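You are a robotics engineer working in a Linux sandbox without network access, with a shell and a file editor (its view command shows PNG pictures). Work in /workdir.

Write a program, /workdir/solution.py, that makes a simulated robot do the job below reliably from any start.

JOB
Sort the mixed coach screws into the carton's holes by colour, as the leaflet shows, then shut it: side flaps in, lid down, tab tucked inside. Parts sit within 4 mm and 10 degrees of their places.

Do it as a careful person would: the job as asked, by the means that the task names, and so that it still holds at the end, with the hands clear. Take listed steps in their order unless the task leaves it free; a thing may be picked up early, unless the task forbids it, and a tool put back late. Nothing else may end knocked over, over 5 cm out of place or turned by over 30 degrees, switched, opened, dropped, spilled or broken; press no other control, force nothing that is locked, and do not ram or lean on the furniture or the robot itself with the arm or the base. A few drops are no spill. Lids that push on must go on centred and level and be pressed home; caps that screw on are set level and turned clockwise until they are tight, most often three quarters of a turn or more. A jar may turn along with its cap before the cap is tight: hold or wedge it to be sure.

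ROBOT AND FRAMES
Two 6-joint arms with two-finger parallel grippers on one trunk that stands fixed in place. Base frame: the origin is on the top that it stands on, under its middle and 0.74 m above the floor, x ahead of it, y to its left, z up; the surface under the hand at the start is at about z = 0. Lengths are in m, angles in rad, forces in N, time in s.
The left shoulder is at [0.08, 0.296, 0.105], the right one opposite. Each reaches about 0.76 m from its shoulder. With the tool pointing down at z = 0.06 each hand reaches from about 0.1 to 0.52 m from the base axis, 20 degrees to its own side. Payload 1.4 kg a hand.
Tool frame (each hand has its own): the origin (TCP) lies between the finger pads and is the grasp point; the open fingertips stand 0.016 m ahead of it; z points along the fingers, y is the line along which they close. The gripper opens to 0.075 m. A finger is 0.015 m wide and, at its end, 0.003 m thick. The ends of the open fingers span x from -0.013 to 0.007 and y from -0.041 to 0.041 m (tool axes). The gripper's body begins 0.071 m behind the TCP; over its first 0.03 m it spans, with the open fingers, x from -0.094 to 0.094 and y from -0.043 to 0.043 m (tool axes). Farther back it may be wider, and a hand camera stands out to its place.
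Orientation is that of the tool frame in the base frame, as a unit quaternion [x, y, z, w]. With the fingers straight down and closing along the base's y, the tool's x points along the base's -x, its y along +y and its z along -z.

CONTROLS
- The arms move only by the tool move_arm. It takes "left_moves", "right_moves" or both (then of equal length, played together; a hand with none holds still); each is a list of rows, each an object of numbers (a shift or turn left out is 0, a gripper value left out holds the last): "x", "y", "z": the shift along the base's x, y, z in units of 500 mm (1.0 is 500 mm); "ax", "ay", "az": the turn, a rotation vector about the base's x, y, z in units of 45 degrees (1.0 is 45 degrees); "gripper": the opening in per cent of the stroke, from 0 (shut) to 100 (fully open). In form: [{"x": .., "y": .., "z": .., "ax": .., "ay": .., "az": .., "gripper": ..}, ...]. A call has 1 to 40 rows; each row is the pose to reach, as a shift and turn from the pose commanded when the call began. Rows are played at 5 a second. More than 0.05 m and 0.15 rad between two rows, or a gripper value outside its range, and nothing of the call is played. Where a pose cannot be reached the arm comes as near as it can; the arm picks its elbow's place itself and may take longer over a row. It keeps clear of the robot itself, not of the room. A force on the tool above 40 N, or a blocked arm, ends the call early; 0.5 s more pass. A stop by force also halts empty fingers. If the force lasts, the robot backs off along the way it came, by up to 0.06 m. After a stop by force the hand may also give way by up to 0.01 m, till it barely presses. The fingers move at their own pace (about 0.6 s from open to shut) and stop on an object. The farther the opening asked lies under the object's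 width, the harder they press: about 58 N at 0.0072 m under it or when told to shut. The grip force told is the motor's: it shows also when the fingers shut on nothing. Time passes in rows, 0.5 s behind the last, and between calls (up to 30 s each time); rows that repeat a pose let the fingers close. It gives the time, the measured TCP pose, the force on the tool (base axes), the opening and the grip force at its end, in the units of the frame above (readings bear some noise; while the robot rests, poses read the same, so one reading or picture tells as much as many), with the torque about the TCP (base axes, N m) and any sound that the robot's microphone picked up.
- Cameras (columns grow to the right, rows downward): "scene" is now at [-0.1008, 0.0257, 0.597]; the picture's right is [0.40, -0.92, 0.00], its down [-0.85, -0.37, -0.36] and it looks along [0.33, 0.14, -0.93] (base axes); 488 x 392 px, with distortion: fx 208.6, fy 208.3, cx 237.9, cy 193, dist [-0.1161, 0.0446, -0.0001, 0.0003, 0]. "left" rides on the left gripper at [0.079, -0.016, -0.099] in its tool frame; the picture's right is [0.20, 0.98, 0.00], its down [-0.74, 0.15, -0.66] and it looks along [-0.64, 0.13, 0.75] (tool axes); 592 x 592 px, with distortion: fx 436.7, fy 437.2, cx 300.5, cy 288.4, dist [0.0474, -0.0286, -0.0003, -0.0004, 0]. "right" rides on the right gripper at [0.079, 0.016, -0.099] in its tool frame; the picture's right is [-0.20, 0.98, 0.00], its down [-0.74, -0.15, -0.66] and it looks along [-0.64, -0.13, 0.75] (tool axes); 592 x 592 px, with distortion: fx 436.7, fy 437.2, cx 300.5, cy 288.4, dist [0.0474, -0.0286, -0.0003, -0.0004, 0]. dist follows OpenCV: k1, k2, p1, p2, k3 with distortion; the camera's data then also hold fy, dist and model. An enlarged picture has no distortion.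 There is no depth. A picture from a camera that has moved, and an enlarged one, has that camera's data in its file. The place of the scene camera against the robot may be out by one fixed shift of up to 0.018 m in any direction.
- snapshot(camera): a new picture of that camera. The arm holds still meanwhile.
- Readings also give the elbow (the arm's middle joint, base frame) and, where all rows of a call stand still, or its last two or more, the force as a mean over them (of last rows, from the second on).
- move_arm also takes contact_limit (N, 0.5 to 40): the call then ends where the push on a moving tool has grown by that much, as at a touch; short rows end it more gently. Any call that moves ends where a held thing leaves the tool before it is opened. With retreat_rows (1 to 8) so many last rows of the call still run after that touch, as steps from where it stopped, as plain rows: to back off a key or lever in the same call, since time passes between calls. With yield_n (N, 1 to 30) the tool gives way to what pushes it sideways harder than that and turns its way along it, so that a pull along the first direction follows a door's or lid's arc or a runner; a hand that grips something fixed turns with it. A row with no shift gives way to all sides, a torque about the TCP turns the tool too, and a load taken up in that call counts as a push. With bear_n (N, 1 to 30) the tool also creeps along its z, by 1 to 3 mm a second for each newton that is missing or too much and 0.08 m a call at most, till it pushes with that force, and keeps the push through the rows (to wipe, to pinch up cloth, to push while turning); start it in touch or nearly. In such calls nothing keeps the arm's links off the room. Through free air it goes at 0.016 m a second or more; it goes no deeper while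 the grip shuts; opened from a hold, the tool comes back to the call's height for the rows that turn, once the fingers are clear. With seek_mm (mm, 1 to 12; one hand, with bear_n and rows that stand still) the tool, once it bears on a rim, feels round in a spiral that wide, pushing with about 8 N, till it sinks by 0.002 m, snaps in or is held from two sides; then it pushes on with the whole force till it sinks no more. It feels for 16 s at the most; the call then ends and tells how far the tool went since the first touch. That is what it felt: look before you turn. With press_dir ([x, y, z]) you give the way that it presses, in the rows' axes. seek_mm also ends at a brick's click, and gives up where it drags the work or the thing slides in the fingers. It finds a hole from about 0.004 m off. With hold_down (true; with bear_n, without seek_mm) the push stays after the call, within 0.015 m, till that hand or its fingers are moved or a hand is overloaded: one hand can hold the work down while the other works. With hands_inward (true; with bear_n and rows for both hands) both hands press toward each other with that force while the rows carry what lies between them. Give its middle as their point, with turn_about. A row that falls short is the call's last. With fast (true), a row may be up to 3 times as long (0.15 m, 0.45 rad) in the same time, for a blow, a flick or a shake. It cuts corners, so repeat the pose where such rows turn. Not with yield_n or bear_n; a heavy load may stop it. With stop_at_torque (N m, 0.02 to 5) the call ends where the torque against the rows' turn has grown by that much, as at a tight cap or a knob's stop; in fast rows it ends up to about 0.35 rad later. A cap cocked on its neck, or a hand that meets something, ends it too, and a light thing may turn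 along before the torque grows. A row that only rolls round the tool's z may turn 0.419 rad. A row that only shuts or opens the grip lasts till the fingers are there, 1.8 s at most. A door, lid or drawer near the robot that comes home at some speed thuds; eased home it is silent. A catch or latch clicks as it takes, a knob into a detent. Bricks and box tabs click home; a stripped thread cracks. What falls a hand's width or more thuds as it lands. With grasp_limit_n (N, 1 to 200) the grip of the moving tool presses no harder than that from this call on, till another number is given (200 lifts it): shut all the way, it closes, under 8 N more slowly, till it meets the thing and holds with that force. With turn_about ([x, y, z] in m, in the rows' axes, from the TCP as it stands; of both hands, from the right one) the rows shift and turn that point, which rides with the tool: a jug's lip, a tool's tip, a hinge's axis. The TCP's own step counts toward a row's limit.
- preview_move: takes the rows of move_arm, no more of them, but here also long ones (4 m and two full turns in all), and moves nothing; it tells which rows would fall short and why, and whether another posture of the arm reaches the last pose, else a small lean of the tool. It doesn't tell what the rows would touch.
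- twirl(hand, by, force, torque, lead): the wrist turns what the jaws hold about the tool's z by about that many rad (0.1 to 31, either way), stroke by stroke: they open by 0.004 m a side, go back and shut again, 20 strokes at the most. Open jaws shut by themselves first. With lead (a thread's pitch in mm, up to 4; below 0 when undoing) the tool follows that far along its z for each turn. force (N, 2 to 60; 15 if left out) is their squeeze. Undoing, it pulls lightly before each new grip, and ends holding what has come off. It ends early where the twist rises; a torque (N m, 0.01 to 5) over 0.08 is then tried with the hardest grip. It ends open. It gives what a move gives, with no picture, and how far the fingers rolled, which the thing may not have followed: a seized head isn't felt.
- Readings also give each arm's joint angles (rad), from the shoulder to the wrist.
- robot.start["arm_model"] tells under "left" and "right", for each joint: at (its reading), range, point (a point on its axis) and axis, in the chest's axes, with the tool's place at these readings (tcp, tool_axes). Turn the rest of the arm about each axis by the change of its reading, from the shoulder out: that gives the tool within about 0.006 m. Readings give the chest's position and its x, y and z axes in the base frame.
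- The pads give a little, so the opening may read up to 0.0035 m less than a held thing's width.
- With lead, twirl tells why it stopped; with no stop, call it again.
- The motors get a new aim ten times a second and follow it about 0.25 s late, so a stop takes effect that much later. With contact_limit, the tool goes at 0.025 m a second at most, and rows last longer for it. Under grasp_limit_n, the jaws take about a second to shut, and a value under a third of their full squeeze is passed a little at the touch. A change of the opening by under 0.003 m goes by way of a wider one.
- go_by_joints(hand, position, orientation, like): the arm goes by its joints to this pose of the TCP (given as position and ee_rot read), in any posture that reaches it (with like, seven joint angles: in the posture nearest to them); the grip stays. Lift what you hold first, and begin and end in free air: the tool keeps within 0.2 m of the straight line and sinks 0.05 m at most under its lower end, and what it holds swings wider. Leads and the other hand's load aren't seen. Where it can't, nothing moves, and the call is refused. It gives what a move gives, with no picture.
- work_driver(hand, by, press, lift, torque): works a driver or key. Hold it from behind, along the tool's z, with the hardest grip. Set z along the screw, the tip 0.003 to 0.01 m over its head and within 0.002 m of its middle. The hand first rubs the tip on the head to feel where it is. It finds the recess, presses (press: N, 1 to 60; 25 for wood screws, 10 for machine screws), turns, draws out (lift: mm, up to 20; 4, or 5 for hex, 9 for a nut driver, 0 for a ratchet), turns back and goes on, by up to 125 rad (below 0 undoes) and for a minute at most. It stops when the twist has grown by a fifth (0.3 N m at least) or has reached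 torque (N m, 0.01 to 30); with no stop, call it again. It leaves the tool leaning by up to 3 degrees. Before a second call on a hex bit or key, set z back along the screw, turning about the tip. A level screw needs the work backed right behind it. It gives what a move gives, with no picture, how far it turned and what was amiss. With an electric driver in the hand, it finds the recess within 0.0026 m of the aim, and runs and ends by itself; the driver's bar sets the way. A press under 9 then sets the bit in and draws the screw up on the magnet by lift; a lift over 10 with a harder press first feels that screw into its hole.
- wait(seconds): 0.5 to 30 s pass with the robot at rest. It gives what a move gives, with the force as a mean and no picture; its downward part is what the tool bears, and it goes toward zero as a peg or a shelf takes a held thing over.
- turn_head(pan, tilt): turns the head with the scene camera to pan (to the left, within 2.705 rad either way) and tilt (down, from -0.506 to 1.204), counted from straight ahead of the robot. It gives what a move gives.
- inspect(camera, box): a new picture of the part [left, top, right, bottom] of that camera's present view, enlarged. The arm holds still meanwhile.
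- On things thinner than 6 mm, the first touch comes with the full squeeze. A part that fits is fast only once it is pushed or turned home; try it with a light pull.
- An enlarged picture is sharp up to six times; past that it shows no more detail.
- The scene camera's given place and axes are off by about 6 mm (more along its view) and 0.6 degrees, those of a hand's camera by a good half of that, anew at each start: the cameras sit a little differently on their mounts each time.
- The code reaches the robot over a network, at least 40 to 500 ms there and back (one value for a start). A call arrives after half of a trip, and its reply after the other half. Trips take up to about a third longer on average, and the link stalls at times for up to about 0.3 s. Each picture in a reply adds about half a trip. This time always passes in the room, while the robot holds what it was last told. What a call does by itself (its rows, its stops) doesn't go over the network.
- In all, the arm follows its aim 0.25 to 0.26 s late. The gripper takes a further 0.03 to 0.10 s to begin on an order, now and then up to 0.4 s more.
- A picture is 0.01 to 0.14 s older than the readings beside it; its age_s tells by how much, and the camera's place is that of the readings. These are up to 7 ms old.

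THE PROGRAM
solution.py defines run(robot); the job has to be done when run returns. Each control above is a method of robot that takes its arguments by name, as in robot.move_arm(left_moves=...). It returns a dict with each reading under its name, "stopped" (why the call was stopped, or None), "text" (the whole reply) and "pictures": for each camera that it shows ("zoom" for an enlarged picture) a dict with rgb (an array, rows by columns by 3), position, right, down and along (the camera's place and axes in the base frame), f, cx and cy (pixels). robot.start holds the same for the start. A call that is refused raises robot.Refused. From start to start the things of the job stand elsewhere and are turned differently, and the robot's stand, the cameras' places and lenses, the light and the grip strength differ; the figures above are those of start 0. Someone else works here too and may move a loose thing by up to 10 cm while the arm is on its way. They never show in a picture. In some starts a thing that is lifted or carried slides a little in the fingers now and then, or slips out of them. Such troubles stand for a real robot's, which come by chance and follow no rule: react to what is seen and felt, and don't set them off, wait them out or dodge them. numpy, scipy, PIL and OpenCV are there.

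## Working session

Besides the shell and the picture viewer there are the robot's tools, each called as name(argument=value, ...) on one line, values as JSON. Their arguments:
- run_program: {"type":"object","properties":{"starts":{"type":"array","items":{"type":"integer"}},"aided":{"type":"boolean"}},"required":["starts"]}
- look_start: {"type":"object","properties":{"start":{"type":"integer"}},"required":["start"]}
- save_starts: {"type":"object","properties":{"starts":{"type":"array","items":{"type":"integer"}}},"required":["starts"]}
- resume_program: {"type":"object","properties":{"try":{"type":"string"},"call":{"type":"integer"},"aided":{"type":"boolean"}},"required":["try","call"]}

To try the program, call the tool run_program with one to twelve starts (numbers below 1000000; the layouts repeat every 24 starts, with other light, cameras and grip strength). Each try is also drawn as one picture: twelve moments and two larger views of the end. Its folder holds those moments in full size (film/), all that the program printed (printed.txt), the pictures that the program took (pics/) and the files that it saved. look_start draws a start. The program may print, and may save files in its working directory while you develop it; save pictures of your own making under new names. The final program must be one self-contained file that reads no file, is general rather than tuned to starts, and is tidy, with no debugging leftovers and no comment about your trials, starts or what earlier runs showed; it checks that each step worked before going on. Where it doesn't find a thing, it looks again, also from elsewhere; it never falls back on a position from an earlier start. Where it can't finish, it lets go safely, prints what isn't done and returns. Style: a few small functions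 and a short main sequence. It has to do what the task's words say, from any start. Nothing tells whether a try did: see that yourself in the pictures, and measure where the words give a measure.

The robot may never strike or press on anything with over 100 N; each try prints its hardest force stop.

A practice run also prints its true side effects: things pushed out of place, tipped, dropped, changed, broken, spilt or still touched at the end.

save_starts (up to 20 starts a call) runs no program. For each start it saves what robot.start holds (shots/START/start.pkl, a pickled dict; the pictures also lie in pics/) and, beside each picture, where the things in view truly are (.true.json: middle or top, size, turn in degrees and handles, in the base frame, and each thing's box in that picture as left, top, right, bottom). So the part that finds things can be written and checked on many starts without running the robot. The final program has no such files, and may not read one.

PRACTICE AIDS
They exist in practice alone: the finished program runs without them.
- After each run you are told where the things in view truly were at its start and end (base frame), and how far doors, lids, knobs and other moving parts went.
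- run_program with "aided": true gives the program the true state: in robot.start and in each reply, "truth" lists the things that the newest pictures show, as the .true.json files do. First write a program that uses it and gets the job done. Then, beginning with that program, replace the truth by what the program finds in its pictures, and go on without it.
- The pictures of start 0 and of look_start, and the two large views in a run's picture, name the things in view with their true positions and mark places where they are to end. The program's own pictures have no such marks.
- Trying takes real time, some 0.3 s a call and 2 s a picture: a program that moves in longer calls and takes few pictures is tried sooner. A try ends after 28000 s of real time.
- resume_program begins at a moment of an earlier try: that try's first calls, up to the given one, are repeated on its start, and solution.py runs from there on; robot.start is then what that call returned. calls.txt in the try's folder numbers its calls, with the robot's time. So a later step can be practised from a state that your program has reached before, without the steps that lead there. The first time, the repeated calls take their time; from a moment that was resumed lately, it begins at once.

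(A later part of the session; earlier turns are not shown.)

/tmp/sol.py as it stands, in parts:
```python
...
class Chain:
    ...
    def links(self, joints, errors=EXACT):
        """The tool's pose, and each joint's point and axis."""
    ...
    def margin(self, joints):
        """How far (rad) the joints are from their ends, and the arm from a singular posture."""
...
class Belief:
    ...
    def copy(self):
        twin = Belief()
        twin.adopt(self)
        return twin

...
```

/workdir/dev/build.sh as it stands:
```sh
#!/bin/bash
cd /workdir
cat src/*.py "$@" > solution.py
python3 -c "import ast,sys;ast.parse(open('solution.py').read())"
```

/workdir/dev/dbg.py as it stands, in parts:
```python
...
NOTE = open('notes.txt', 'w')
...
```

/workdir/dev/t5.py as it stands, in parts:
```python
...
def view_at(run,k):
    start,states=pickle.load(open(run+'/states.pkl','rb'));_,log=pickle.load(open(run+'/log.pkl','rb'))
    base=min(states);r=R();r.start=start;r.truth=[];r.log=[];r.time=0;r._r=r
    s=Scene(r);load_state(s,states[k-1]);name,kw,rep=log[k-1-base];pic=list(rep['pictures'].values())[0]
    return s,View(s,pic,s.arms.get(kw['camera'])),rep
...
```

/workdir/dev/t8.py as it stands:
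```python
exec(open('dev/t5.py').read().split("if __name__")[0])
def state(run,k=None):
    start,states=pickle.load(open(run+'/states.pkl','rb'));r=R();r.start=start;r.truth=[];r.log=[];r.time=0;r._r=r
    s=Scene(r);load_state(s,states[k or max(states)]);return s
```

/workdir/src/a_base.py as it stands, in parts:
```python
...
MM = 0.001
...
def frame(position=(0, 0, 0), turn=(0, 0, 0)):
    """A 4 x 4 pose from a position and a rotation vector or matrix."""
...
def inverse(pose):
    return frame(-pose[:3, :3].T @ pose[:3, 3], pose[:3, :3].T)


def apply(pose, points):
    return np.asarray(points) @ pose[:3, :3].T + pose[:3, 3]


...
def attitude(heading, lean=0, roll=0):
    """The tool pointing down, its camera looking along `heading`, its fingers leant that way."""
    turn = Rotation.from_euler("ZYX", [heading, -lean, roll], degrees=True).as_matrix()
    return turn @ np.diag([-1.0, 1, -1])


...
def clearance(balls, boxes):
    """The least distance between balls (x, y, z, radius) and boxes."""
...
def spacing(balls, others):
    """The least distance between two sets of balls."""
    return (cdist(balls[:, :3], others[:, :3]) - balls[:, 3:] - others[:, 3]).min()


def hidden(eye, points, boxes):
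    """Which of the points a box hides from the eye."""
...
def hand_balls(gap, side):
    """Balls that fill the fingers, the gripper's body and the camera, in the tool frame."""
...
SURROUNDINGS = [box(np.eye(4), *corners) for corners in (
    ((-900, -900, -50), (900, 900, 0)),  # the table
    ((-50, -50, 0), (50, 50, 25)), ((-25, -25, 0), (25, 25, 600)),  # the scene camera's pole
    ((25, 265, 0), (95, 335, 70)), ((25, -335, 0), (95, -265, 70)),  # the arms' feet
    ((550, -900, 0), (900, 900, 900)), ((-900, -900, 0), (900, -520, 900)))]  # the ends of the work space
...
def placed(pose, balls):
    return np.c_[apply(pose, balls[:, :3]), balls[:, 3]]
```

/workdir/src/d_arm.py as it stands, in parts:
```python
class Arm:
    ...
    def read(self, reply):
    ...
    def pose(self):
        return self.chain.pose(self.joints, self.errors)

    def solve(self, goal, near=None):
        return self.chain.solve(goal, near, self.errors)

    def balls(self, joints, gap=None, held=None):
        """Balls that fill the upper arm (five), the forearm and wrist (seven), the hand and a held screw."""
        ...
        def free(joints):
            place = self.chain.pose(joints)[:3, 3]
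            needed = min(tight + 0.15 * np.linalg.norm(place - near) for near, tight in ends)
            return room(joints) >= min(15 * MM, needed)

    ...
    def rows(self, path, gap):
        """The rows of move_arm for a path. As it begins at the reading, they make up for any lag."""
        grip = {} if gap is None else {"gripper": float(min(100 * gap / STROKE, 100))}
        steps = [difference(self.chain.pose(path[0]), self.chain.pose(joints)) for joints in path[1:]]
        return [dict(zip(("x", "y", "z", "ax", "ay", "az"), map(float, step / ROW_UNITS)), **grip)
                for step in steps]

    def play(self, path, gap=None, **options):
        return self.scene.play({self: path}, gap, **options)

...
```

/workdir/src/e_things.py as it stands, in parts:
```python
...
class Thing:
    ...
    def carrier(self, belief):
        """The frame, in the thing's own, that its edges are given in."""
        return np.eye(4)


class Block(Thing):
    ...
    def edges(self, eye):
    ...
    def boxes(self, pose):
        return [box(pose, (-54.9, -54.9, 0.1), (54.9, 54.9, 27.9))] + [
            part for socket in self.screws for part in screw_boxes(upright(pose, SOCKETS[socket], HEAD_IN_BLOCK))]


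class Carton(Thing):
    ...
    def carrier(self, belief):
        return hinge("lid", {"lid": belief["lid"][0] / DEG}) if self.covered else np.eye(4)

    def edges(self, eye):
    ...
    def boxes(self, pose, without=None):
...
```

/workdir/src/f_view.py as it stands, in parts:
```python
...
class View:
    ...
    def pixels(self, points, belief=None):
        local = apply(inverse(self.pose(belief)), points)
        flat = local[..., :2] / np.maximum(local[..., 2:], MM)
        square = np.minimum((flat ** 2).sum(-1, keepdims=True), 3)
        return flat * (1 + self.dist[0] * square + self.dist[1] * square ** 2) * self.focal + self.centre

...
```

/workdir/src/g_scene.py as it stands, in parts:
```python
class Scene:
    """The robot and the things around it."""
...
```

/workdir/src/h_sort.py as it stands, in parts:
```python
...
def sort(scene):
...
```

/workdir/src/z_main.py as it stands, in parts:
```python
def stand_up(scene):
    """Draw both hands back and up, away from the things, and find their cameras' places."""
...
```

View /workdir/dev/v.png

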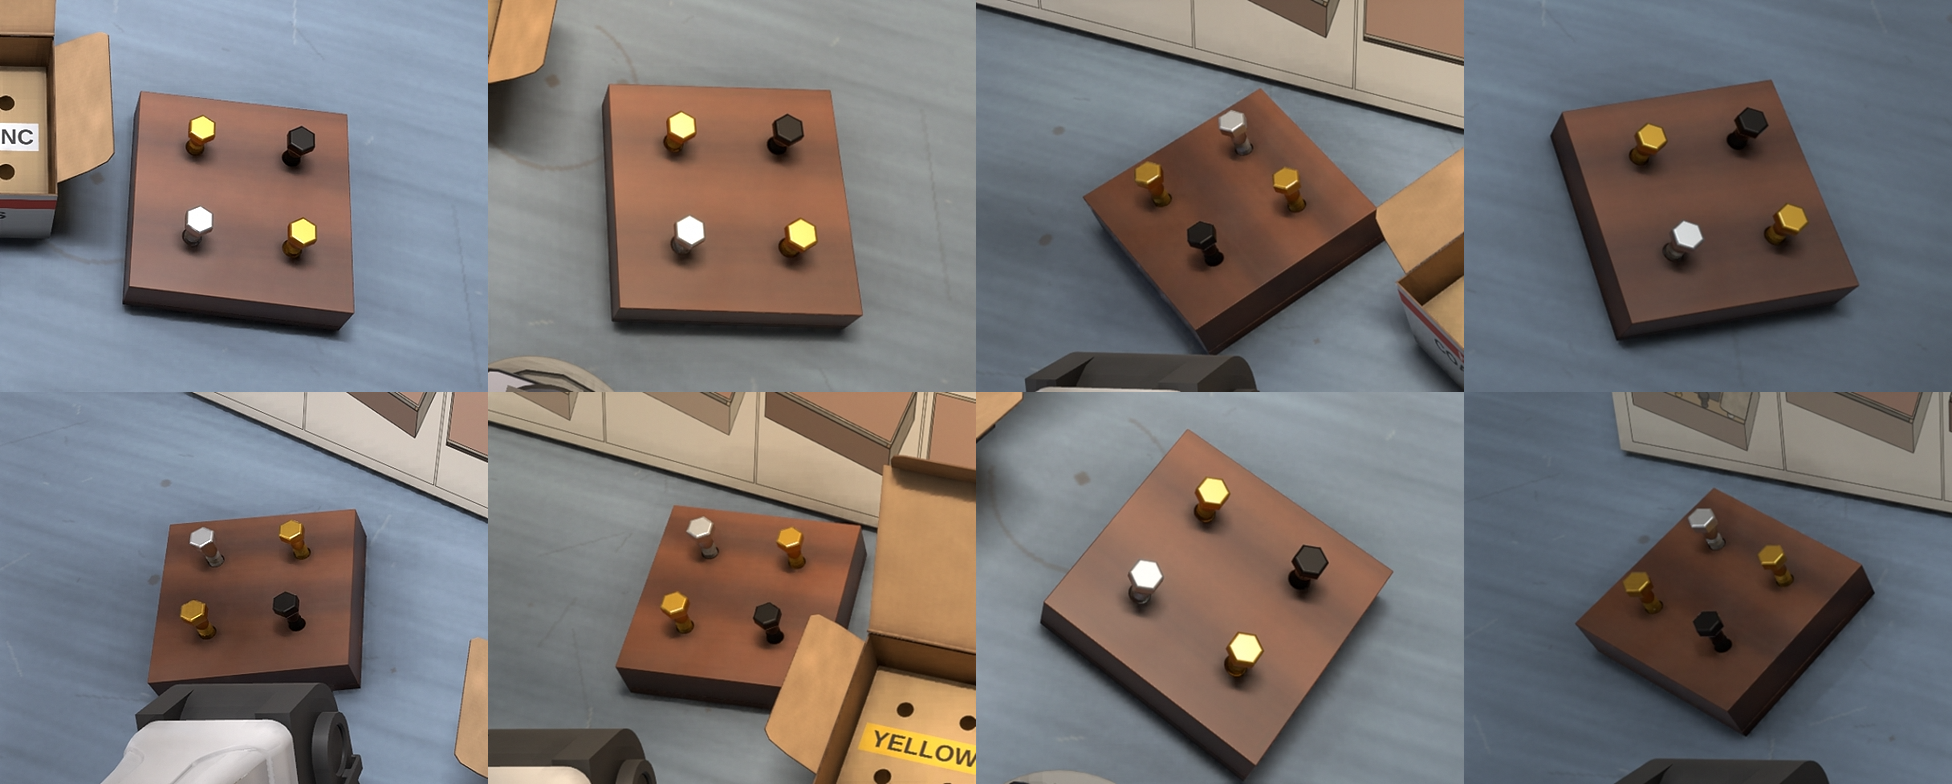

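```bash
cd /workdir && for n in 0 2 3 4 5 6; do echo == $n; python3 - $n <<'E'
import re,sys
o=[]
for l in open(f'runs/034_start{sys.argv[1]}/notes.txt'):
    if 'over hole' in l:
        h=int(l.split()[4]);hx=(-51,-17,17,51)[h//2];hy=(20,-20)[h%2]
        for m in re.finditer(r'[ybz]\[ *(-?\d+) +(-?\d+) +(\d+)\] t(\d+)',l):
            if int(m[3])>40:o.append('h%d(%d,%d,z%s,t%s)'%(h,int(m[1])-hx,int(m[2])-hy,m[3],m[4]))
    if ' probe ' in l:o.append('p'+l.split()[-1].strip(']')[:4])
print(' '.join(o))
E
done; grep -h "locate" runs/034*/notes.txt | awk '{k=$4; if($4=="scene")k=k" "$6; else k="hand "$5; for(i=5;i<=NF;i++) if($i ~ /^0\.[0-9]+$|^1$/ && $(i-1) ~ /^[0-9]+$/){s[k]=s[k]" "$i; break}} END{for(k in s){n=split(s[k],a," "); asort(a); print k, n, a[1],a[2],a[3],a[int(n/10)+1],a[int(n/2)+1]}}'
```

```text
== 0
h1(-1,-1,z55,t0) p15.4 h0(0,-1,z56,t0) p18.0 h2(0,1,z56,t1) p18.0 h3(0,1,z57,t0) p20.3 h4(0,1,z56,t0) p17.2 h5(-1,-2,z56,t0) p15.7 h6(-1,-1,z56,t1) p17.6 h7(1,1,z56,t0) p18.1
== 2
h0(-1,0,z55,t0) p17.3 h1(-1,-1,z56,t0) p14.6
== 3
h0(0,0,z56,t1) p14.9 h1(-1,-1,z56,t1) p14.6 h2(0,1,z58,t0) p13.7
== 4
h0(0,1,z57,t0) p15.3 h1(1,1,z56,t2) p15.4 h2(1,0,z56,t4) p h3(0,0,z57,t4) p17.0 h4(2,-1,z54,t1) p19.2 h5(-2,1,z56,t2) p16.0 h6(-2,2,z56,t1) p15.2 h7(-1,0,z56,t1) p16.3
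== 5
h0(-1,2,z56,t1) p17.6 h1(-1,0,z55,t2) p17.0 h2(0,1,z54,t2) p17.8 h3(1,0,z55,t0) p17.8 h4(1,2,z56,t2) p17.5 h5(-2,1,z56,t0) p19.4 h7(-2,-1,z56,t2) p16.7 h6(0,0,z55,t2) p16.3
== 6
h0(2,-2,z54,t0) p17.9 h1(1,-1,z56,t1) p15.3 h2(2,0,z55,t1) p12.8
scene carton 10 0.98 0.995 1 0.995 1
hand first 36 0.773 0.777 0.777 0.778 0.981
scene leaflet 14 0.114 0.364 0.364 0.364 0.738
scene second 8 0.806 0.806 0.816 0.806 0.857
scene first 11 0.75 0.75 0.75 0.75 0.776
hand carton 102 0.493 0.789 0.805 0.949 0.991
hand second 35 0.781 0.781 0.863 0.877 0.976
```

```bash
cd /workdir && cat >> dev/t8.py <<'E'
def overlay(run,k,name=None,scale=1.5):
    s,v,_=view_at(run,k);s2=state(run,k)
    im=cv2.resize((v.rgb*(0.6+0.4*v.free[...,None])).astype(np.uint8)[...,::-1],None,fx=scale,fy=scale,interpolation=cv2.INTER_CUBIC)
    for sc,col in((s,(0,0,255)),(s2,(0,255,0))):
        for th in sc.things:
            if name and th.name!=name:continue
            b=sc.belief;eye=v.pose(b)[:3,3];P=apply(th.pose@th.carrier(b),th.edges(apply(inverse(th.pose),eye))[:,0]);P=P[~hidden(eye,P,sc.boxes())]
            for p in v.pixels(P,b):cv2.circle(im,(int((p[0]+.5)*scale),int((p[1]+.5)*scale)),1,col,-1)
    return im
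E
python3 - <<'E'
exec(open('dev/t8.py').read())
cv2.imwrite('dev/v.png',np.hstack([overlay('runs/034_start5',230,'carton'),overlay('runs/034_start4',255,'carton')]))
E
```

```text
(no output)
```

View /workdir/dev/v.png

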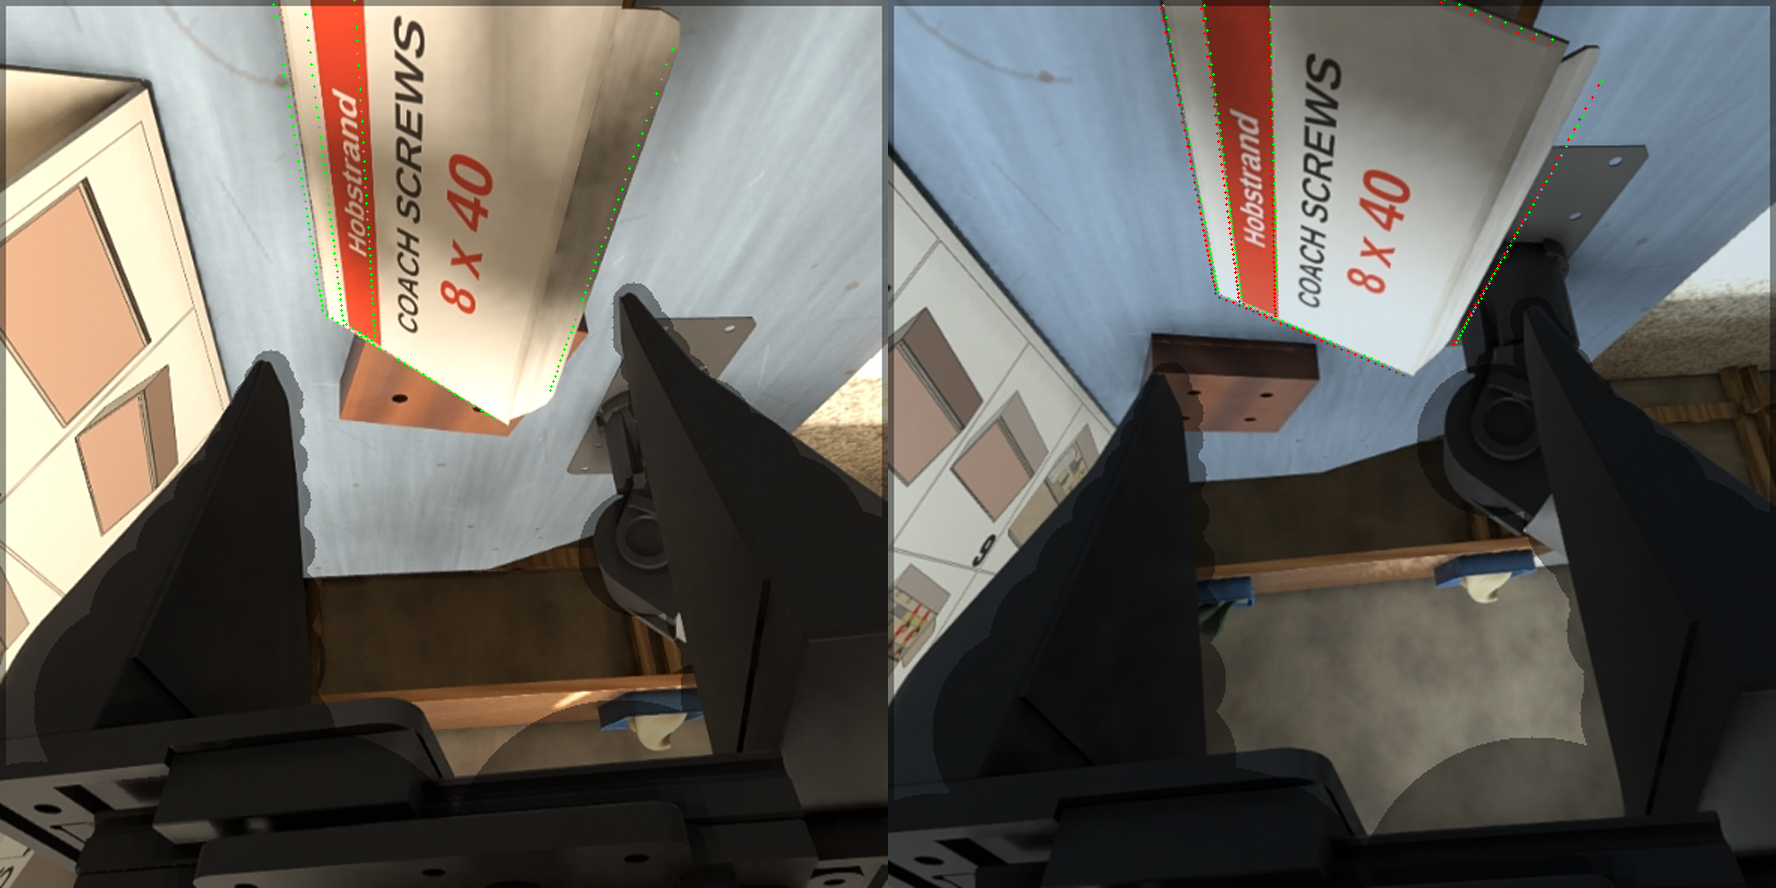

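```bash
cd /workdir && cat > dev/x3.py <<'E'
def _run(rec):
    s = Scene(rec); stand_up(s); rng = np.random.default_rng(1); out = []
    s.belief.mean[s.belief.slots['left']] = 0; s.belief.mean[s.belief.slots['right']] = 0
    for gap in (20, 70):
      s.play({a: [a.joints] * 3 for a in s.arms.values()}, gap * MM)
      n = 0
      while n < 220:
        a = s.arms['left' if rng.random() < .6 else 'right']; sg = 1 if a.side == 'left' else -1
        pole = rng.random() < .25
        p = np.array([rng.uniform(.04, .22), sg * (rng.uniform(-.1, .15) if pole else rng.uniform(.1, .45)), rng.uniform(.02, .14)])
        goal = frame(p, attitude(rng.uniform(-180, 180), rng.uniform(-10, 45), rng.uniform(-15, 15)))
        q = a.solve(goal)
        if a.chain.margin(q) < .1: continue
        b = a.balls(q); d = clearance(b[1:], SURROUNDINGS[1:3]) if pole else min(spacing(b[12:], b[:5]), clearance(b[1:], SURROUNDINGS[3:5]))
        if not -.012 < d < .035: continue
        path = [a.joints] + list(np.linspace(a.joints, q, 5)[1:])
        try: r = rec.preview_move(**{a.side + '_moves': a.rows(path, None)})
        except rec.Refused as e: NOTE.write('refused %s\n' % e); n += 1; continue
        out.append((a.side, gap, q, d, r['text'])); n += 1
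    pickle.dump(out, open('prev.pkl', 'wb'))
E
dev/build.sh dev/dbg.py dev/x3.py
```

```text
(no output)
```

run_program(starts=[2], aided=true)

```text
start 2: the program ran to its end; ended at 114 s after 445 calls; force stops 0; side effects: none; picture: runs/035_start2/film.png
truly, at the start (base frame, m): coach screw carton middle [0.178, 0.186, 0.028], turned -80.0 degrees; yellow coach screw middle [0.199, 0.39, 0.029], turned -116.0 degrees; yellow coach screw middle [0.223, 0.323, 0.029], turned -116.0 degrees; yellow coach screw middle [0.242, -0.133, 0.029], turned -53.0 degrees; yellow coach screw middle [0.252, -0.063, 0.029], turned -53.0 degrees; black coach screw middle [0.177, 0.345, 0.029], turned -116.0 degrees; black coach screw middle [0.282, -0.103, 0.029], turned -53.0 degrees; zinc coach screw middle [0.244, 0.368, 0.029], turned -116.0 degrees; zinc coach screw middle [0.212, -0.092, 0.029], turned -53.0 degrees; coach screw carton tab middle [0.273, 0.203, 0.132], turned to 36.0 degrees (shut 5.0, open 100.0); coach screw carton lid middle [0.249, 0.199, 0.092], turned to 128.0 degrees (shut 0.0, open 200.0); leaflet middle [0.429, 0.338, 0.133], turned -86.0 degrees; left coach screw carton flap middle [0.163, 0.271, 0.069], turned to 132.0 degrees (shut 0.0, open 200.0); screw block middle [0.211, 0.357, 0.014], turned -116.0 degrees; right coach screw carton flap middle [0.194, 0.1, 0.068], turned to 138.0 degrees (shut 0.0, open 200.0); screw block middle [0.247, -0.098, 0.014], turned -53.0 degrees
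truly, at the end (base frame, m): coach screw carton middle [0.178, 0.186, 0.028], turned -80.0 degrees; yellow coach screw middle [0.199, 0.39, 0.029], turned -116.0 degrees; yellow coach screw middle [0.223, 0.323, 0.029], turned -116.0 degrees; yellow coach screw middle [0.242, -0.133, 0.029], turned -53.0 degrees; yellow coach screw middle [0.252, -0.063, 0.029], turned -53.0 degrees; black coach screw middle [0.177, 0.345, 0.029], turned -116.0 degrees; black coach screw middle [0.282, -0.103, 0.029], turned -53.0 degrees; zinc coach screw middle [0.244, 0.368, 0.029], turned -116.0 degrees; zinc coach screw middle [0.212, -0.092, 0.029], turned -53.0 degrees; coach screw carton tab middle [0.273, 0.203, 0.132], turned to 36.0 degrees (shut 5.0, open 100.0); leaflet middle [0.429, 0.338, 0.133], turned -86.0 degrees; coach screw carton lid middle [0.249, 0.199, 0.092], turned to 128.0 degrees (shut 0.0, open 200.0); left coach screw carton flap middle [0.163, 0.271, 0.069], turned to 132.0 degrees (shut 0.0, open 200.0); screw block middle [0.211, 0.357, 0.014], turned -116.0 degrees; screw block middle [0.247, -0.098, 0.014], turned -53.0 degrees; right coach screw carton flap middle [0.194, 0.1, 0.068], turned to 138.0 degrees (shut 0.0, open 200.0)
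truly, parts that move: coach screw carton tab turns from 5 (shut) to 100 (open) degrees: 36 at the start, 36 to 36 on the way, 36 at the end; coach screw carton lid turns from 0 (shut) to 200 (open) degrees: 128 at the start, 128 to 128 on the way, 128 at the end; left coach screw carton flap turns from 0 (shut) to 200 (open) degrees: 132 at the start, 132 to 132 on the way, 132 at the end; right coach screw carton flap turns from 0 (shut) to 200 (open) degrees: 138 at the start, 138 to 138 on the way, 138 at the end
```

```bash
cd /workdir && R=$(ls -d runs/* | tail -1); head -5 $R/notes.txt | cut -c1-200; python3 - $R <<'E'
import pickle,sys,re,collections
o=pickle.load(open(sys.argv[1]+'/prev.pkl','rb'))
c=collections.Counter(re.sub(r'[\d.]+','#',x[4])[:330] for x in o)
for k,v in c.most_common(5):print(v,k)
E
```

```text
#2 t4 tips left 0.502 [-0.21 -1.09  1.11]
#3 t4 tips right 1.81 [-4.1  -1.41 -3.53]
real 216 s cpu 17
295 every row is in reach
17 left hand would fall short: row # (row #: the arm would meet the robot's body; short by # m and # rad; no clear posture reaches the last pose from here)
14 right hand would fall short: row # (row #: the arm would meet the robot's body; short by # m and # rad; no clear posture reaches the last pose from here)
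13 left hand would fall short: row # (row #: the arm would meet the robot's body; short by # m and # rad; no clear posture reaches the last pose from here; it does with the tool turned by [#, #, -#] rad about the base axes)
12 left hand would fall short: row # (row #: the arm would meet the robot's body; short by # m and # rad; no clear posture reaches the last pose from here; it does with the tool turned by [-#, #, -#] rad about the base axes)
```

```bash
cd /workdir && cat > dev/t9.py <<'E'
exec(open('dev/t8.py').read())
import re
o=pickle.load(open('runs/035_start2/prev.pkl','rb'));s=state('runs/035_start2');D=[]
for side,gap,q,d,t in o:
    a=s.arms[side];b=a.balls(q,gap*MM);m=re.findall(r'short by ([\d.]+) m',t);last='row 4' in t
    H=np.vstack([np.zeros((12,4)),hand_balls(round(gap*MM,3),side)])
    M=cdist(b[12:,:3],b[:5,:3])-b[12:,3:]-b[:5,3];i,j=np.unravel_index(M.argmin(),M.shape)
    foot=clearance(b[1:],SURROUNDINGS[3:5]);dp=[clearance(b[k:k+1],SURROUNDINGS[1:3]) for k in range(1,len(b))]
    D.append(dict(side=side,gap=gap,q=q,self=M.min(),ball=H[12+i],j=j,foot=foot,pole=min(dp),pb=H[1+np.argmin(dp)],pz=b[1+np.argmin(dp)],fail=last,short=float(m[-1]) if m else 0,b=b,t=t))
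if __name__=='__main__':
  for key in ('self','foot','pole'):
    X=[x for x in D if min(x['self'],x['foot'],x['pole'])==x[key]]
    print(key,[(lo,sum(x['fail'] for x in X if lo<=x[key]*1000<lo+5),sum(1 for x in X if lo<=x[key]*1000<lo+5)) for lo in range(-15,35,5)])
    for x in sorted([x for x in X if x['fail']],key=lambda x:-x[key])[:14]:print('  ',x['side'],x['gap'],'%.0f'%(x[key]*1000),x['short'],(x['pb' if key=='pole' else 'ball']*1000).round(),x['j'],x['q'],(x['pz']*1000).round() if key=='pole' else '')
E
python3 dev/t9.py
```

```text
self [(-15, 16, 16), (-10, 35, 38), (-5, 26, 29), (0, 18, 27), (5, 14, 39), (10, 6, 39), (15, 3, 39), (20, 3, 24), (25, 1, 34), (30, 1, 26)]
   left 70 32 0.095 [-32. -49. -80.  17.] 0 [ 1.46 -0.51  2.51  1.03  1.47 -1.47] 
   left 70 29 0.015 [ -8. -47. -54.  14.] 0 [-1.35 -0.39  2.38  1.19  1.59 -0.89] 
   left 70 25 0.026 [ -7.  49. -80.  17.] 0 [ 1.28 -0.38  2.5   1.04  1.6   1.21] 
   right 20 23 0.015 [ -7. -34. -80.  17.] 0 [ 1.49 -0.62  2.45  1.21  1.71  0.78] 
   left 70 22 0.079 [-34.  45. -42.  11.] 0 [-1.57 -0.29  2.35  1.38  1.84  1.86] 
   right 70 19 0.016 [  88.   18. -111.   20.] 0 [ 0.98 -0.33  2.44  1.13  1.35 -0.7 ] 
   right 20 18 0.008 [ -8. -22. -54.  14.] 0 [-1.73 -0.6   2.44  1.33  1.67  1.29] 
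   right 70 16 0.025 [-32. -49. -80.  17.] 0 [ 1.16 -0.62  2.65  0.94  1.42  1.32] 
   left 20 15 0.018 [ -7.  34. -80.  17.] 0 [ 1.6  -0.73  2.67  0.96  1.78  1.31] 
   left 20 13 0.004 [-56.  34. -80.  17.] 0 [ 1.64 -0.67  2.58  1.17  1.88  1.88] 
   left 20 13 0.006 [-32.  34. -80.  17.] 0 [ 1.22 -0.64  2.5   1.33  1.8   1.87] 
   right 20 12 0.069 [-81.  34. -80.  17.] 0 [ 1.5  -0.81  2.48  1.3   1.63 -1.91] 
   left 70 11 0.021 [-26. -47. -54.  14.] 0 [-0.91 -0.52  2.51  1.17  1.74 -1.2 ] 
   left 70 11 0.019 [ -7. -49. -80.  17.] 0 [ 1.2  -0.58  2.54  1.11  1.26 -1.5 ] 
foot [(-15, 0, 0), (-10, 0, 0), (-5, 1, 1), (0, 0, 0), (5, 0, 0), (10, 0, 0), (15, 0, 0), (20, 0, 0), (25, 0, 0), (30, 0, 0)]
   left 70 -5 0.054 [  88.  -18. -111.   20.] 0 [-1.68 -0.75  2.71  0.92  0.82 -0.98] 
pole [(-15, 5, 8), (-10, 6, 14), (-5, 1, 13), (0, 2, 19), (5, 0, 14), (10, 0, 6), (15, 3, 17), (20, 2, 14), (25, 1, 10), (30, 1, 9)]
   left 20 31 0.072 [-81.  34. -80.  17.] 0 [ 1.37 -0.09  2.22  1.08  1.52 -1.56] [ 71.  39. 127.  17.]
   left 20 29 0.091 [-81. -34. -80.  17.] 4 [ 1.44  0.46  1.45  1.43  1.57 -1.77] [ 71. -17. 167.  17.]
   left 20 25 0.098 [-56.  34. -80.  17.] 0 [ 1.46 -0.28  2.31  1.06  1.19 -1.86] [ 34.  66. 161.  17.]
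   left 70 21 0.078 [-56.  49. -80.  17.] 0 [ 1.46 -0.18  2.2   1.31  1.26 -1.82] [ 37.  61. 159.  17.]
   left 20 17 0.078 [-81.  34. -80.  17.] 0 [ 1.41 -0.16  2.15  1.29  1.28 -1.64] [ 38.  56. 172.  17.]
   left 20 16 0.089 [-81. -34. -80.  17.] 4 [ 1.48  0.33  1.51  1.42  1.64 -1.6 ] [ 58.  -5. 190.  17.]
   left 20 15 0.085 [-81.  34. -80.  17.] 1 [ 1.32 -0.12  2.14  1.18  1.22 -1.77] [ 55.  37. 173.  17.]
   right 70 5 0.064 [0. 0. 0. 0.] 0 [ 1.54  0.08  2.14  1.04  1.73 -1.58] [ 69. -27. 267.  40.]
   left 70 2 0.082 [-78.  47. -54.  14.] 0 [ 1.38 -0.14  2.09  1.3   1.21 -1.56] [ 41.  30. 161.  14.]
   left 70 -3 0.013 [ -8. -47. -54.  14.] 1 [1.36 0.1  2.12 0.98 1.36 0.54] [36. 29. 96. 14.]
   left 20 -6 0.126 [-78. -22. -54.  14.] 3 [ 1.43  0.29  1.81  0.97  1.17 -1.75] [ 33. -28. 117.  14.]
   left 20 -6 0.098 [-78. -22. -54.  14.] 1 [ 1.37  0.16  1.81  1.29  1.08 -1.49] [ 33.  16. 172.  14.]
   left 20 -6 0.035 [  20.   -9. -116.    9.] 1 [1.46 0.25 1.88 1.08 1.53 1.48] [ 28. -25. 159.   9.]
   right 20 -7 0.021 [0. 0. 0. 0.] 0 [ 1.59 -0.3   2.41  0.9   1.64 -0.03] [ 56. -38. 218.  40.]
```

```bash
cd /workdir && python3 - <<'E'
exec(open('dev/t9.py').read().split("if __name__")[0])
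X=[x for x in D if x['self']<.036 and x['pole']>.02 and (not x['fail'] or ('no clear posture' in x['t']))]
print(len(X),sum(x['fail'] for x in X))
for x in X:
    a=s.arms[x['side']];_,P,A=a.chain.links(x['q']);x['P']=P;ax=A[1];f=np.cross(ax,(0,0,1));x['F']=frame(P[1],np.array([f,ax,(0,0,1)]).T)
    x['loc']=np.c_[apply(inverse(x['F']),x['b'][12:,:3]),x['b'][12:,3]]
y=np.array([x['fail'] for x in X])
def dist(p):
    balls=np.array([[p[0],p[1],p[2],p[3]],[p[0],-p[1],p[2],p[3]],[p[4],0,p[5],p[6]]])*MM
    return np.array([min(spacing(x['loc'],balls),spacing(x['b'][12:],x['b'][1:5])+p[7]*MM) for x in X])/MM
def loss(p):
    d=dist(p);return np.log1p(np.exp(np.where(y,d,-d)/2)).clip(0,3).sum()+1e-4*(np.square(p[:3]).sum())
from scipy.optimize import minimize
for p0 in ([0,15,0,40,-20,-40,40,0],[0,30,10,30,0,0,45,0],[-10,20,-20,45,-20,-60,40,5]):
    r=minimize(loss,p0,method='Powell',options=dict(xtol=.3,ftol=1e-3));d=dist(r.x);print(r.x,r.fun,'fail max',np.sort(d[y])[-8:],'ok min',np.sort(d[~y])[:8])
for i in np.argsort(-d*y)[:5]:print(X[i]['q'],X[i]['short'],X[i]['ball']*1000,X[i]['gap'])
E
```

```text
308 120
[ -0.16   0.01   6.39  44.88  11.53 -54.27  40.16   2.42] 89.44575226828768 fail max [ 9.88 10.53 10.74 11.64 14.79 14.96 19.7  23.48] ok min [-6.82 -4.26 -3.78 -3.42 -3.07 -2.37 -2.12 -2.01]
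[-32.83  27.19  16.84  28.21   1.36   3.48  44.56   3.94] 88.61805472734261 fail max [10.07 10.18 10.7  11.76 15.35 15.46 18.65 22.67] ok min [-5.29 -4.54 -3.83 -3.34 -2.07 -2.02 -1.89 -1.56]
[ -1.82  -0.     3.68  47.15 -20.   -60.    40.     2.42] 91.60724152121814 fail max [ 9.69 10.32 10.48 10.61 15.31 15.97 19.17 23.19] ok min [-6.82 -4.64 -4.58 -3.45 -3.42 -3.07 -1.85 -1.6 ]
[-1.35 -0.39  2.38  1.19  1.59 -0.89] 0.015 [ -8.38 -46.98 -54.    14.38] 70
[ 1.28 -0.38  2.5   1.04  1.6   1.21] 0.026 [ -7.  49. -80.  17.] 70
[-1.57 -0.29  2.35  1.38  1.84  1.86] 0.079 [-33.51  44.56 -42.    11.47] 70
[ 1.49 -0.62  2.45  1.21  1.71  0.78] 0.015 [ -7. -34. -80.  17.] 20
[ 1.16 -0.62  2.65  0.94  1.42  1.32] 0.025 [-31.67 -49.   -80.    17.  ] 70
```

```bash
cd /workdir && python3 - <<'E'
exec(open('dev/t9.py').read().split("if __name__")[0])
X=[x for x in D if x['self']<.036 and x['pole']>.02 and (not x['fail'] or ('no clear posture' in x['t']))]
y=np.array([x['fail'] for x in X])
for x in X:
    a=s.arms[x['side']];T,P,A=a.chain.links(x['q']);x['T']=T;x['P']=P;ax=A[1];f=np.cross(ax,(0,0,1));x['F']=frame(P[1],np.array([f,ax,(0,0,1)]).T)
from scipy.optimize import minimize
for usegap in (None,.075):
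    for x in X:
        h=hand_balls(usegap or round(x['gap']*MM,3),x['side']);x['h']=h;x['w']=placed(x['T'],h);x['loc']=placed(inverse(x['F']),x['w'])
    def dist(p):
        balls=np.array([[p[0],p[1],p[2],p[3]],[p[0],-p[1],p[2],p[3]],[p[4],0,p[5],p[6]]])*MM;o=[]
        for x in X:
            h=x['h'];ex=np.where(h[:,2]>-.07,p[8]*(h[:,2]/-.06),np.where(h[:,0]>.01,p[9],np.where(h[:,2]<-.1,p[10],0)))*MM
            l=x['loc'].copy();l[:,3]+=ex;w=x['w'].copy();w[:,3]+=ex
            o.append(min(spacing(l,balls),spacing(w,x['b'][1:5])+p[7]*MM))
        return np.array(o)/MM
    def loss(p):
        d=dist(p);return np.log1p(np.exp(np.where(y,d,-d)/2)).clip(0,4).sum()+1e-4*(np.square(p[:3]).sum())
    r=minimize(loss,[0,20,0,35,0,-40,40,0,0,0,0],method='Powell',options=dict(xtol=.3,ftol=1e-3));d=dist(r.x);print(r.x,r.fun,'fail max',np.sort(d[y])[-8:],'ok min',np.sort(d[~y])[:8])
# where is the shoulder in the tool frame, for the worst ones
for i in list(np.argsort(-d*y)[:8])+list(np.argsort(d+1e3*y)[:8]):print(y[i],round(d[i]),X[i]['q'],X[i]['short'],apply(inverse(X[i]['T']),X[i]['P'][1])*1000,X[i]['gap'],X[i]['side'],X[i]['T'][:3,3]*1000)
E
```

```text
[  4.11  16.14  16.95  34.54  28.99 -60.52  40.55  -3.67   3.76  -7.66   0.  ] 84.43916781238042 fail max [ 5.86  7.06  9.29  9.64  9.71 11.43 12.65 12.7 ] ok min [-14.62  -6.34  -5.25  -5.02  -3.9   -2.49  -2.33  -1.85]
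[-12.82  -1.35   2.56  44.8    0.44 -57.9   40.66  10.01  13.78   5.96   0.  ] 138.69570432675366 fail max [ 9.78 10.29 11.49 12.1  13.95 14.32 22.27 22.31] ok min [-26.56 -20.97 -20.59 -18.7  -16.39 -14.5  -13.35 -10.55]
True 22 [ 1.28 -0.38  2.5   1.04  1.6   1.21] 0.026 [  7.43 128.85 -69.38] 70 left [ 66.79 154.11  31.96]
True 22 [-1.35 -0.39  2.38  1.19  1.59 -0.89] 0.015 [  42.18 -110.73  -35.04] 70 left [ 51.46 436.5   66.42]
True 14 [-1.57 -0.29  2.35  1.38  1.84  1.86] 0.079 [-32.94 112.47 -14.45] 70 left [ 56.28 428.34  57.49]
True 14 [ 1.16 -0.62  2.65  0.94  1.42  1.32] 0.025 [ -23.42 -118.57  -99.16] 70 right [  56.43 -142.07   34.92]
True 12 [-0.69 -0.65  2.66  0.93  1.93  0.97] 0.005 [  41.38   83.81 -105.97] 70 left [145.17 403.63  21.97]
True 11 [ 0.98 -0.33  2.44  1.13  1.35 -0.7 ] 0.016 [ 77.89  69.76 -52.53] 70 right [ 118.74 -195.78   43.33]
True 10 [-1.35 -0.44  2.43  1.2   1.71 -0.5 ] 0.032 [ 58.   -75.39 -41.64] 70 left [ 40.55 412.53  64.9 ]
True 10 [ 1.2  -0.58  2.54  1.11  1.26 -1.5 ] 0.019 [  -4.52 -115.92  -69.66] 70 left [101.75 166.02  43.77]
False -27 [-0.12 -0.76  2.48  1.39  1.54  1.55] 0 [-46.55  75.87 -28.81] 20 left [160.91 263.12  80.24]
False -21 [ 1.15 -0.79  2.45  1.38  1.76  1.52] 0 [-13.02  82.29 -27.58] 20 left [ 92.17 200.53  83.05]
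False -21 [-1.46 -0.75  2.47  1.31  1.44  1.  ] 0 [ -7.67 -87.73 -34.93] 20 right [ 127.91 -384.75   84.55]
False -19 [ 1.03 -0.76  2.43  1.43  1.55 -1.52] 0 [-36.53  76.81 -16.95] 20 right [ 143.29 -238.25   90.02]
False -16 [-0.19 -0.88  2.51  1.28  1.62 -1.52] 0 [-45.3  -92.67 -43.59] 20 left [164.95 374.1   85.99]
False -14 [ 0.2  -0.64  2.57  1.22  1.78  1.8 ] 0 [-42.85 -93.53 -61.  ] 20 right [ 175.94 -268.14   39.71]
False -13 [ 0.11 -0.75  2.47  1.29  1.89  1.24] 0 [ 27.28 -81.1  -42.73] 20 right [ 170.95 -300.76   75.99]
False -11 [-0.87 -0.46  2.6   1.09  1.42  1.9 ] 0 [-92.33  97.67 -76.65] 20 left [198.66 361.22  27.26]
```

```bash
cd /workdir && python3 - <<'E'
exec(open('dev/t9.py').read().split("if __name__")[0])
X=[x for x in D if x['self']<.036 and x['pole']>.02 and (not x['fail'] or ('no clear posture' in x['t']))]
for x in X:
    a=s.arms[x['side']];T,P,A=a.chain.links(x['q']);x['T']=T;x['P']=P;ax=A[1];f=np.cross(ax,(0,0,1));x['F']=frame(P[1],np.array([f,ax,(0,0,1)]).T)
print(X[0]['F'][:3,:3],X[0]['q'])
X=[x for x in X if x['T'][0,3]>.10];y=np.array([x['fail'] for x in X]);print(len(X),y.sum())
for name,B in dict(one=[[0,0,0,40]],big=[[0,0,3,47]],two=[[0,14,8,40],[0,-14,8,40]],three=[[0,14,8,40],[0,-14,8,40],[20,0,-55,42]]).items():
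    d=np.array([min(spacing(placed(inverse(x['F']),x['b'][12:]),np.array(B)*MM),spacing(x['b'][12:],x['b'][1:5])) for x in X])/MM
    print(name,'fail max',np.sort(d[y])[-10:],'ok min',np.sort(d[~y])[:10])
for n in (0,2):
    s=state(f'runs/034_start{n}');a=s.arms['left'];s.belief.mean[s.belief.slots['left']]=0;T,P,A=a.chain.links(a.joints);ax=A[1];f=np.cross(ax,(0,0,1));F=frame(P[1],np.array([f,ax,(0,0,1)]).T)
    print(spacing(placed(inverse(F),a.balls(a.joints)[12:]),np.array(B)*MM))
E
```

```text
[[-0.22  0.98  0.  ]
 [-0.98 -0.22  0.  ]
 [ 0.    0.    1.  ]] [ 1.79 -0.68  2.33  1.32  1.92  0.42]
235 78
one fail max [ 3.61  4.3   4.39  5.76  5.78  6.75  7.98  8.01 10.76 18.74] ok min [-9.24 -5.83 -5.48 -2.   -0.65  1.27  1.47  1.61  3.22  3.42]
big fail max [-1.05 -0.94 -0.67 -0.45  0.66  1.33  2.34  2.95  3.19 10.1 ] ok min [-9.24 -5.85 -5.83 -5.48 -5.13 -4.99 -3.1  -3.08 -2.71 -2.61]
two fail max [0.66 0.7  0.86 2.34 3.73 4.   4.31 4.54 7.14 9.9 ] ok min [-10.71  -9.24  -6.75  -6.02  -5.83  -5.48  -4.27  -3.79  -2.    -1.2 ]
three fail max [-2.78 -0.2   0.66  0.7   2.31  2.34  4.12  4.31  4.54  9.2 ] ok min [-10.71  -9.24  -6.75  -6.02  -5.83  -5.64  -5.48  -4.27  -4.14  -3.79]
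0.008847910933989685
-0.0038493098950525134
```

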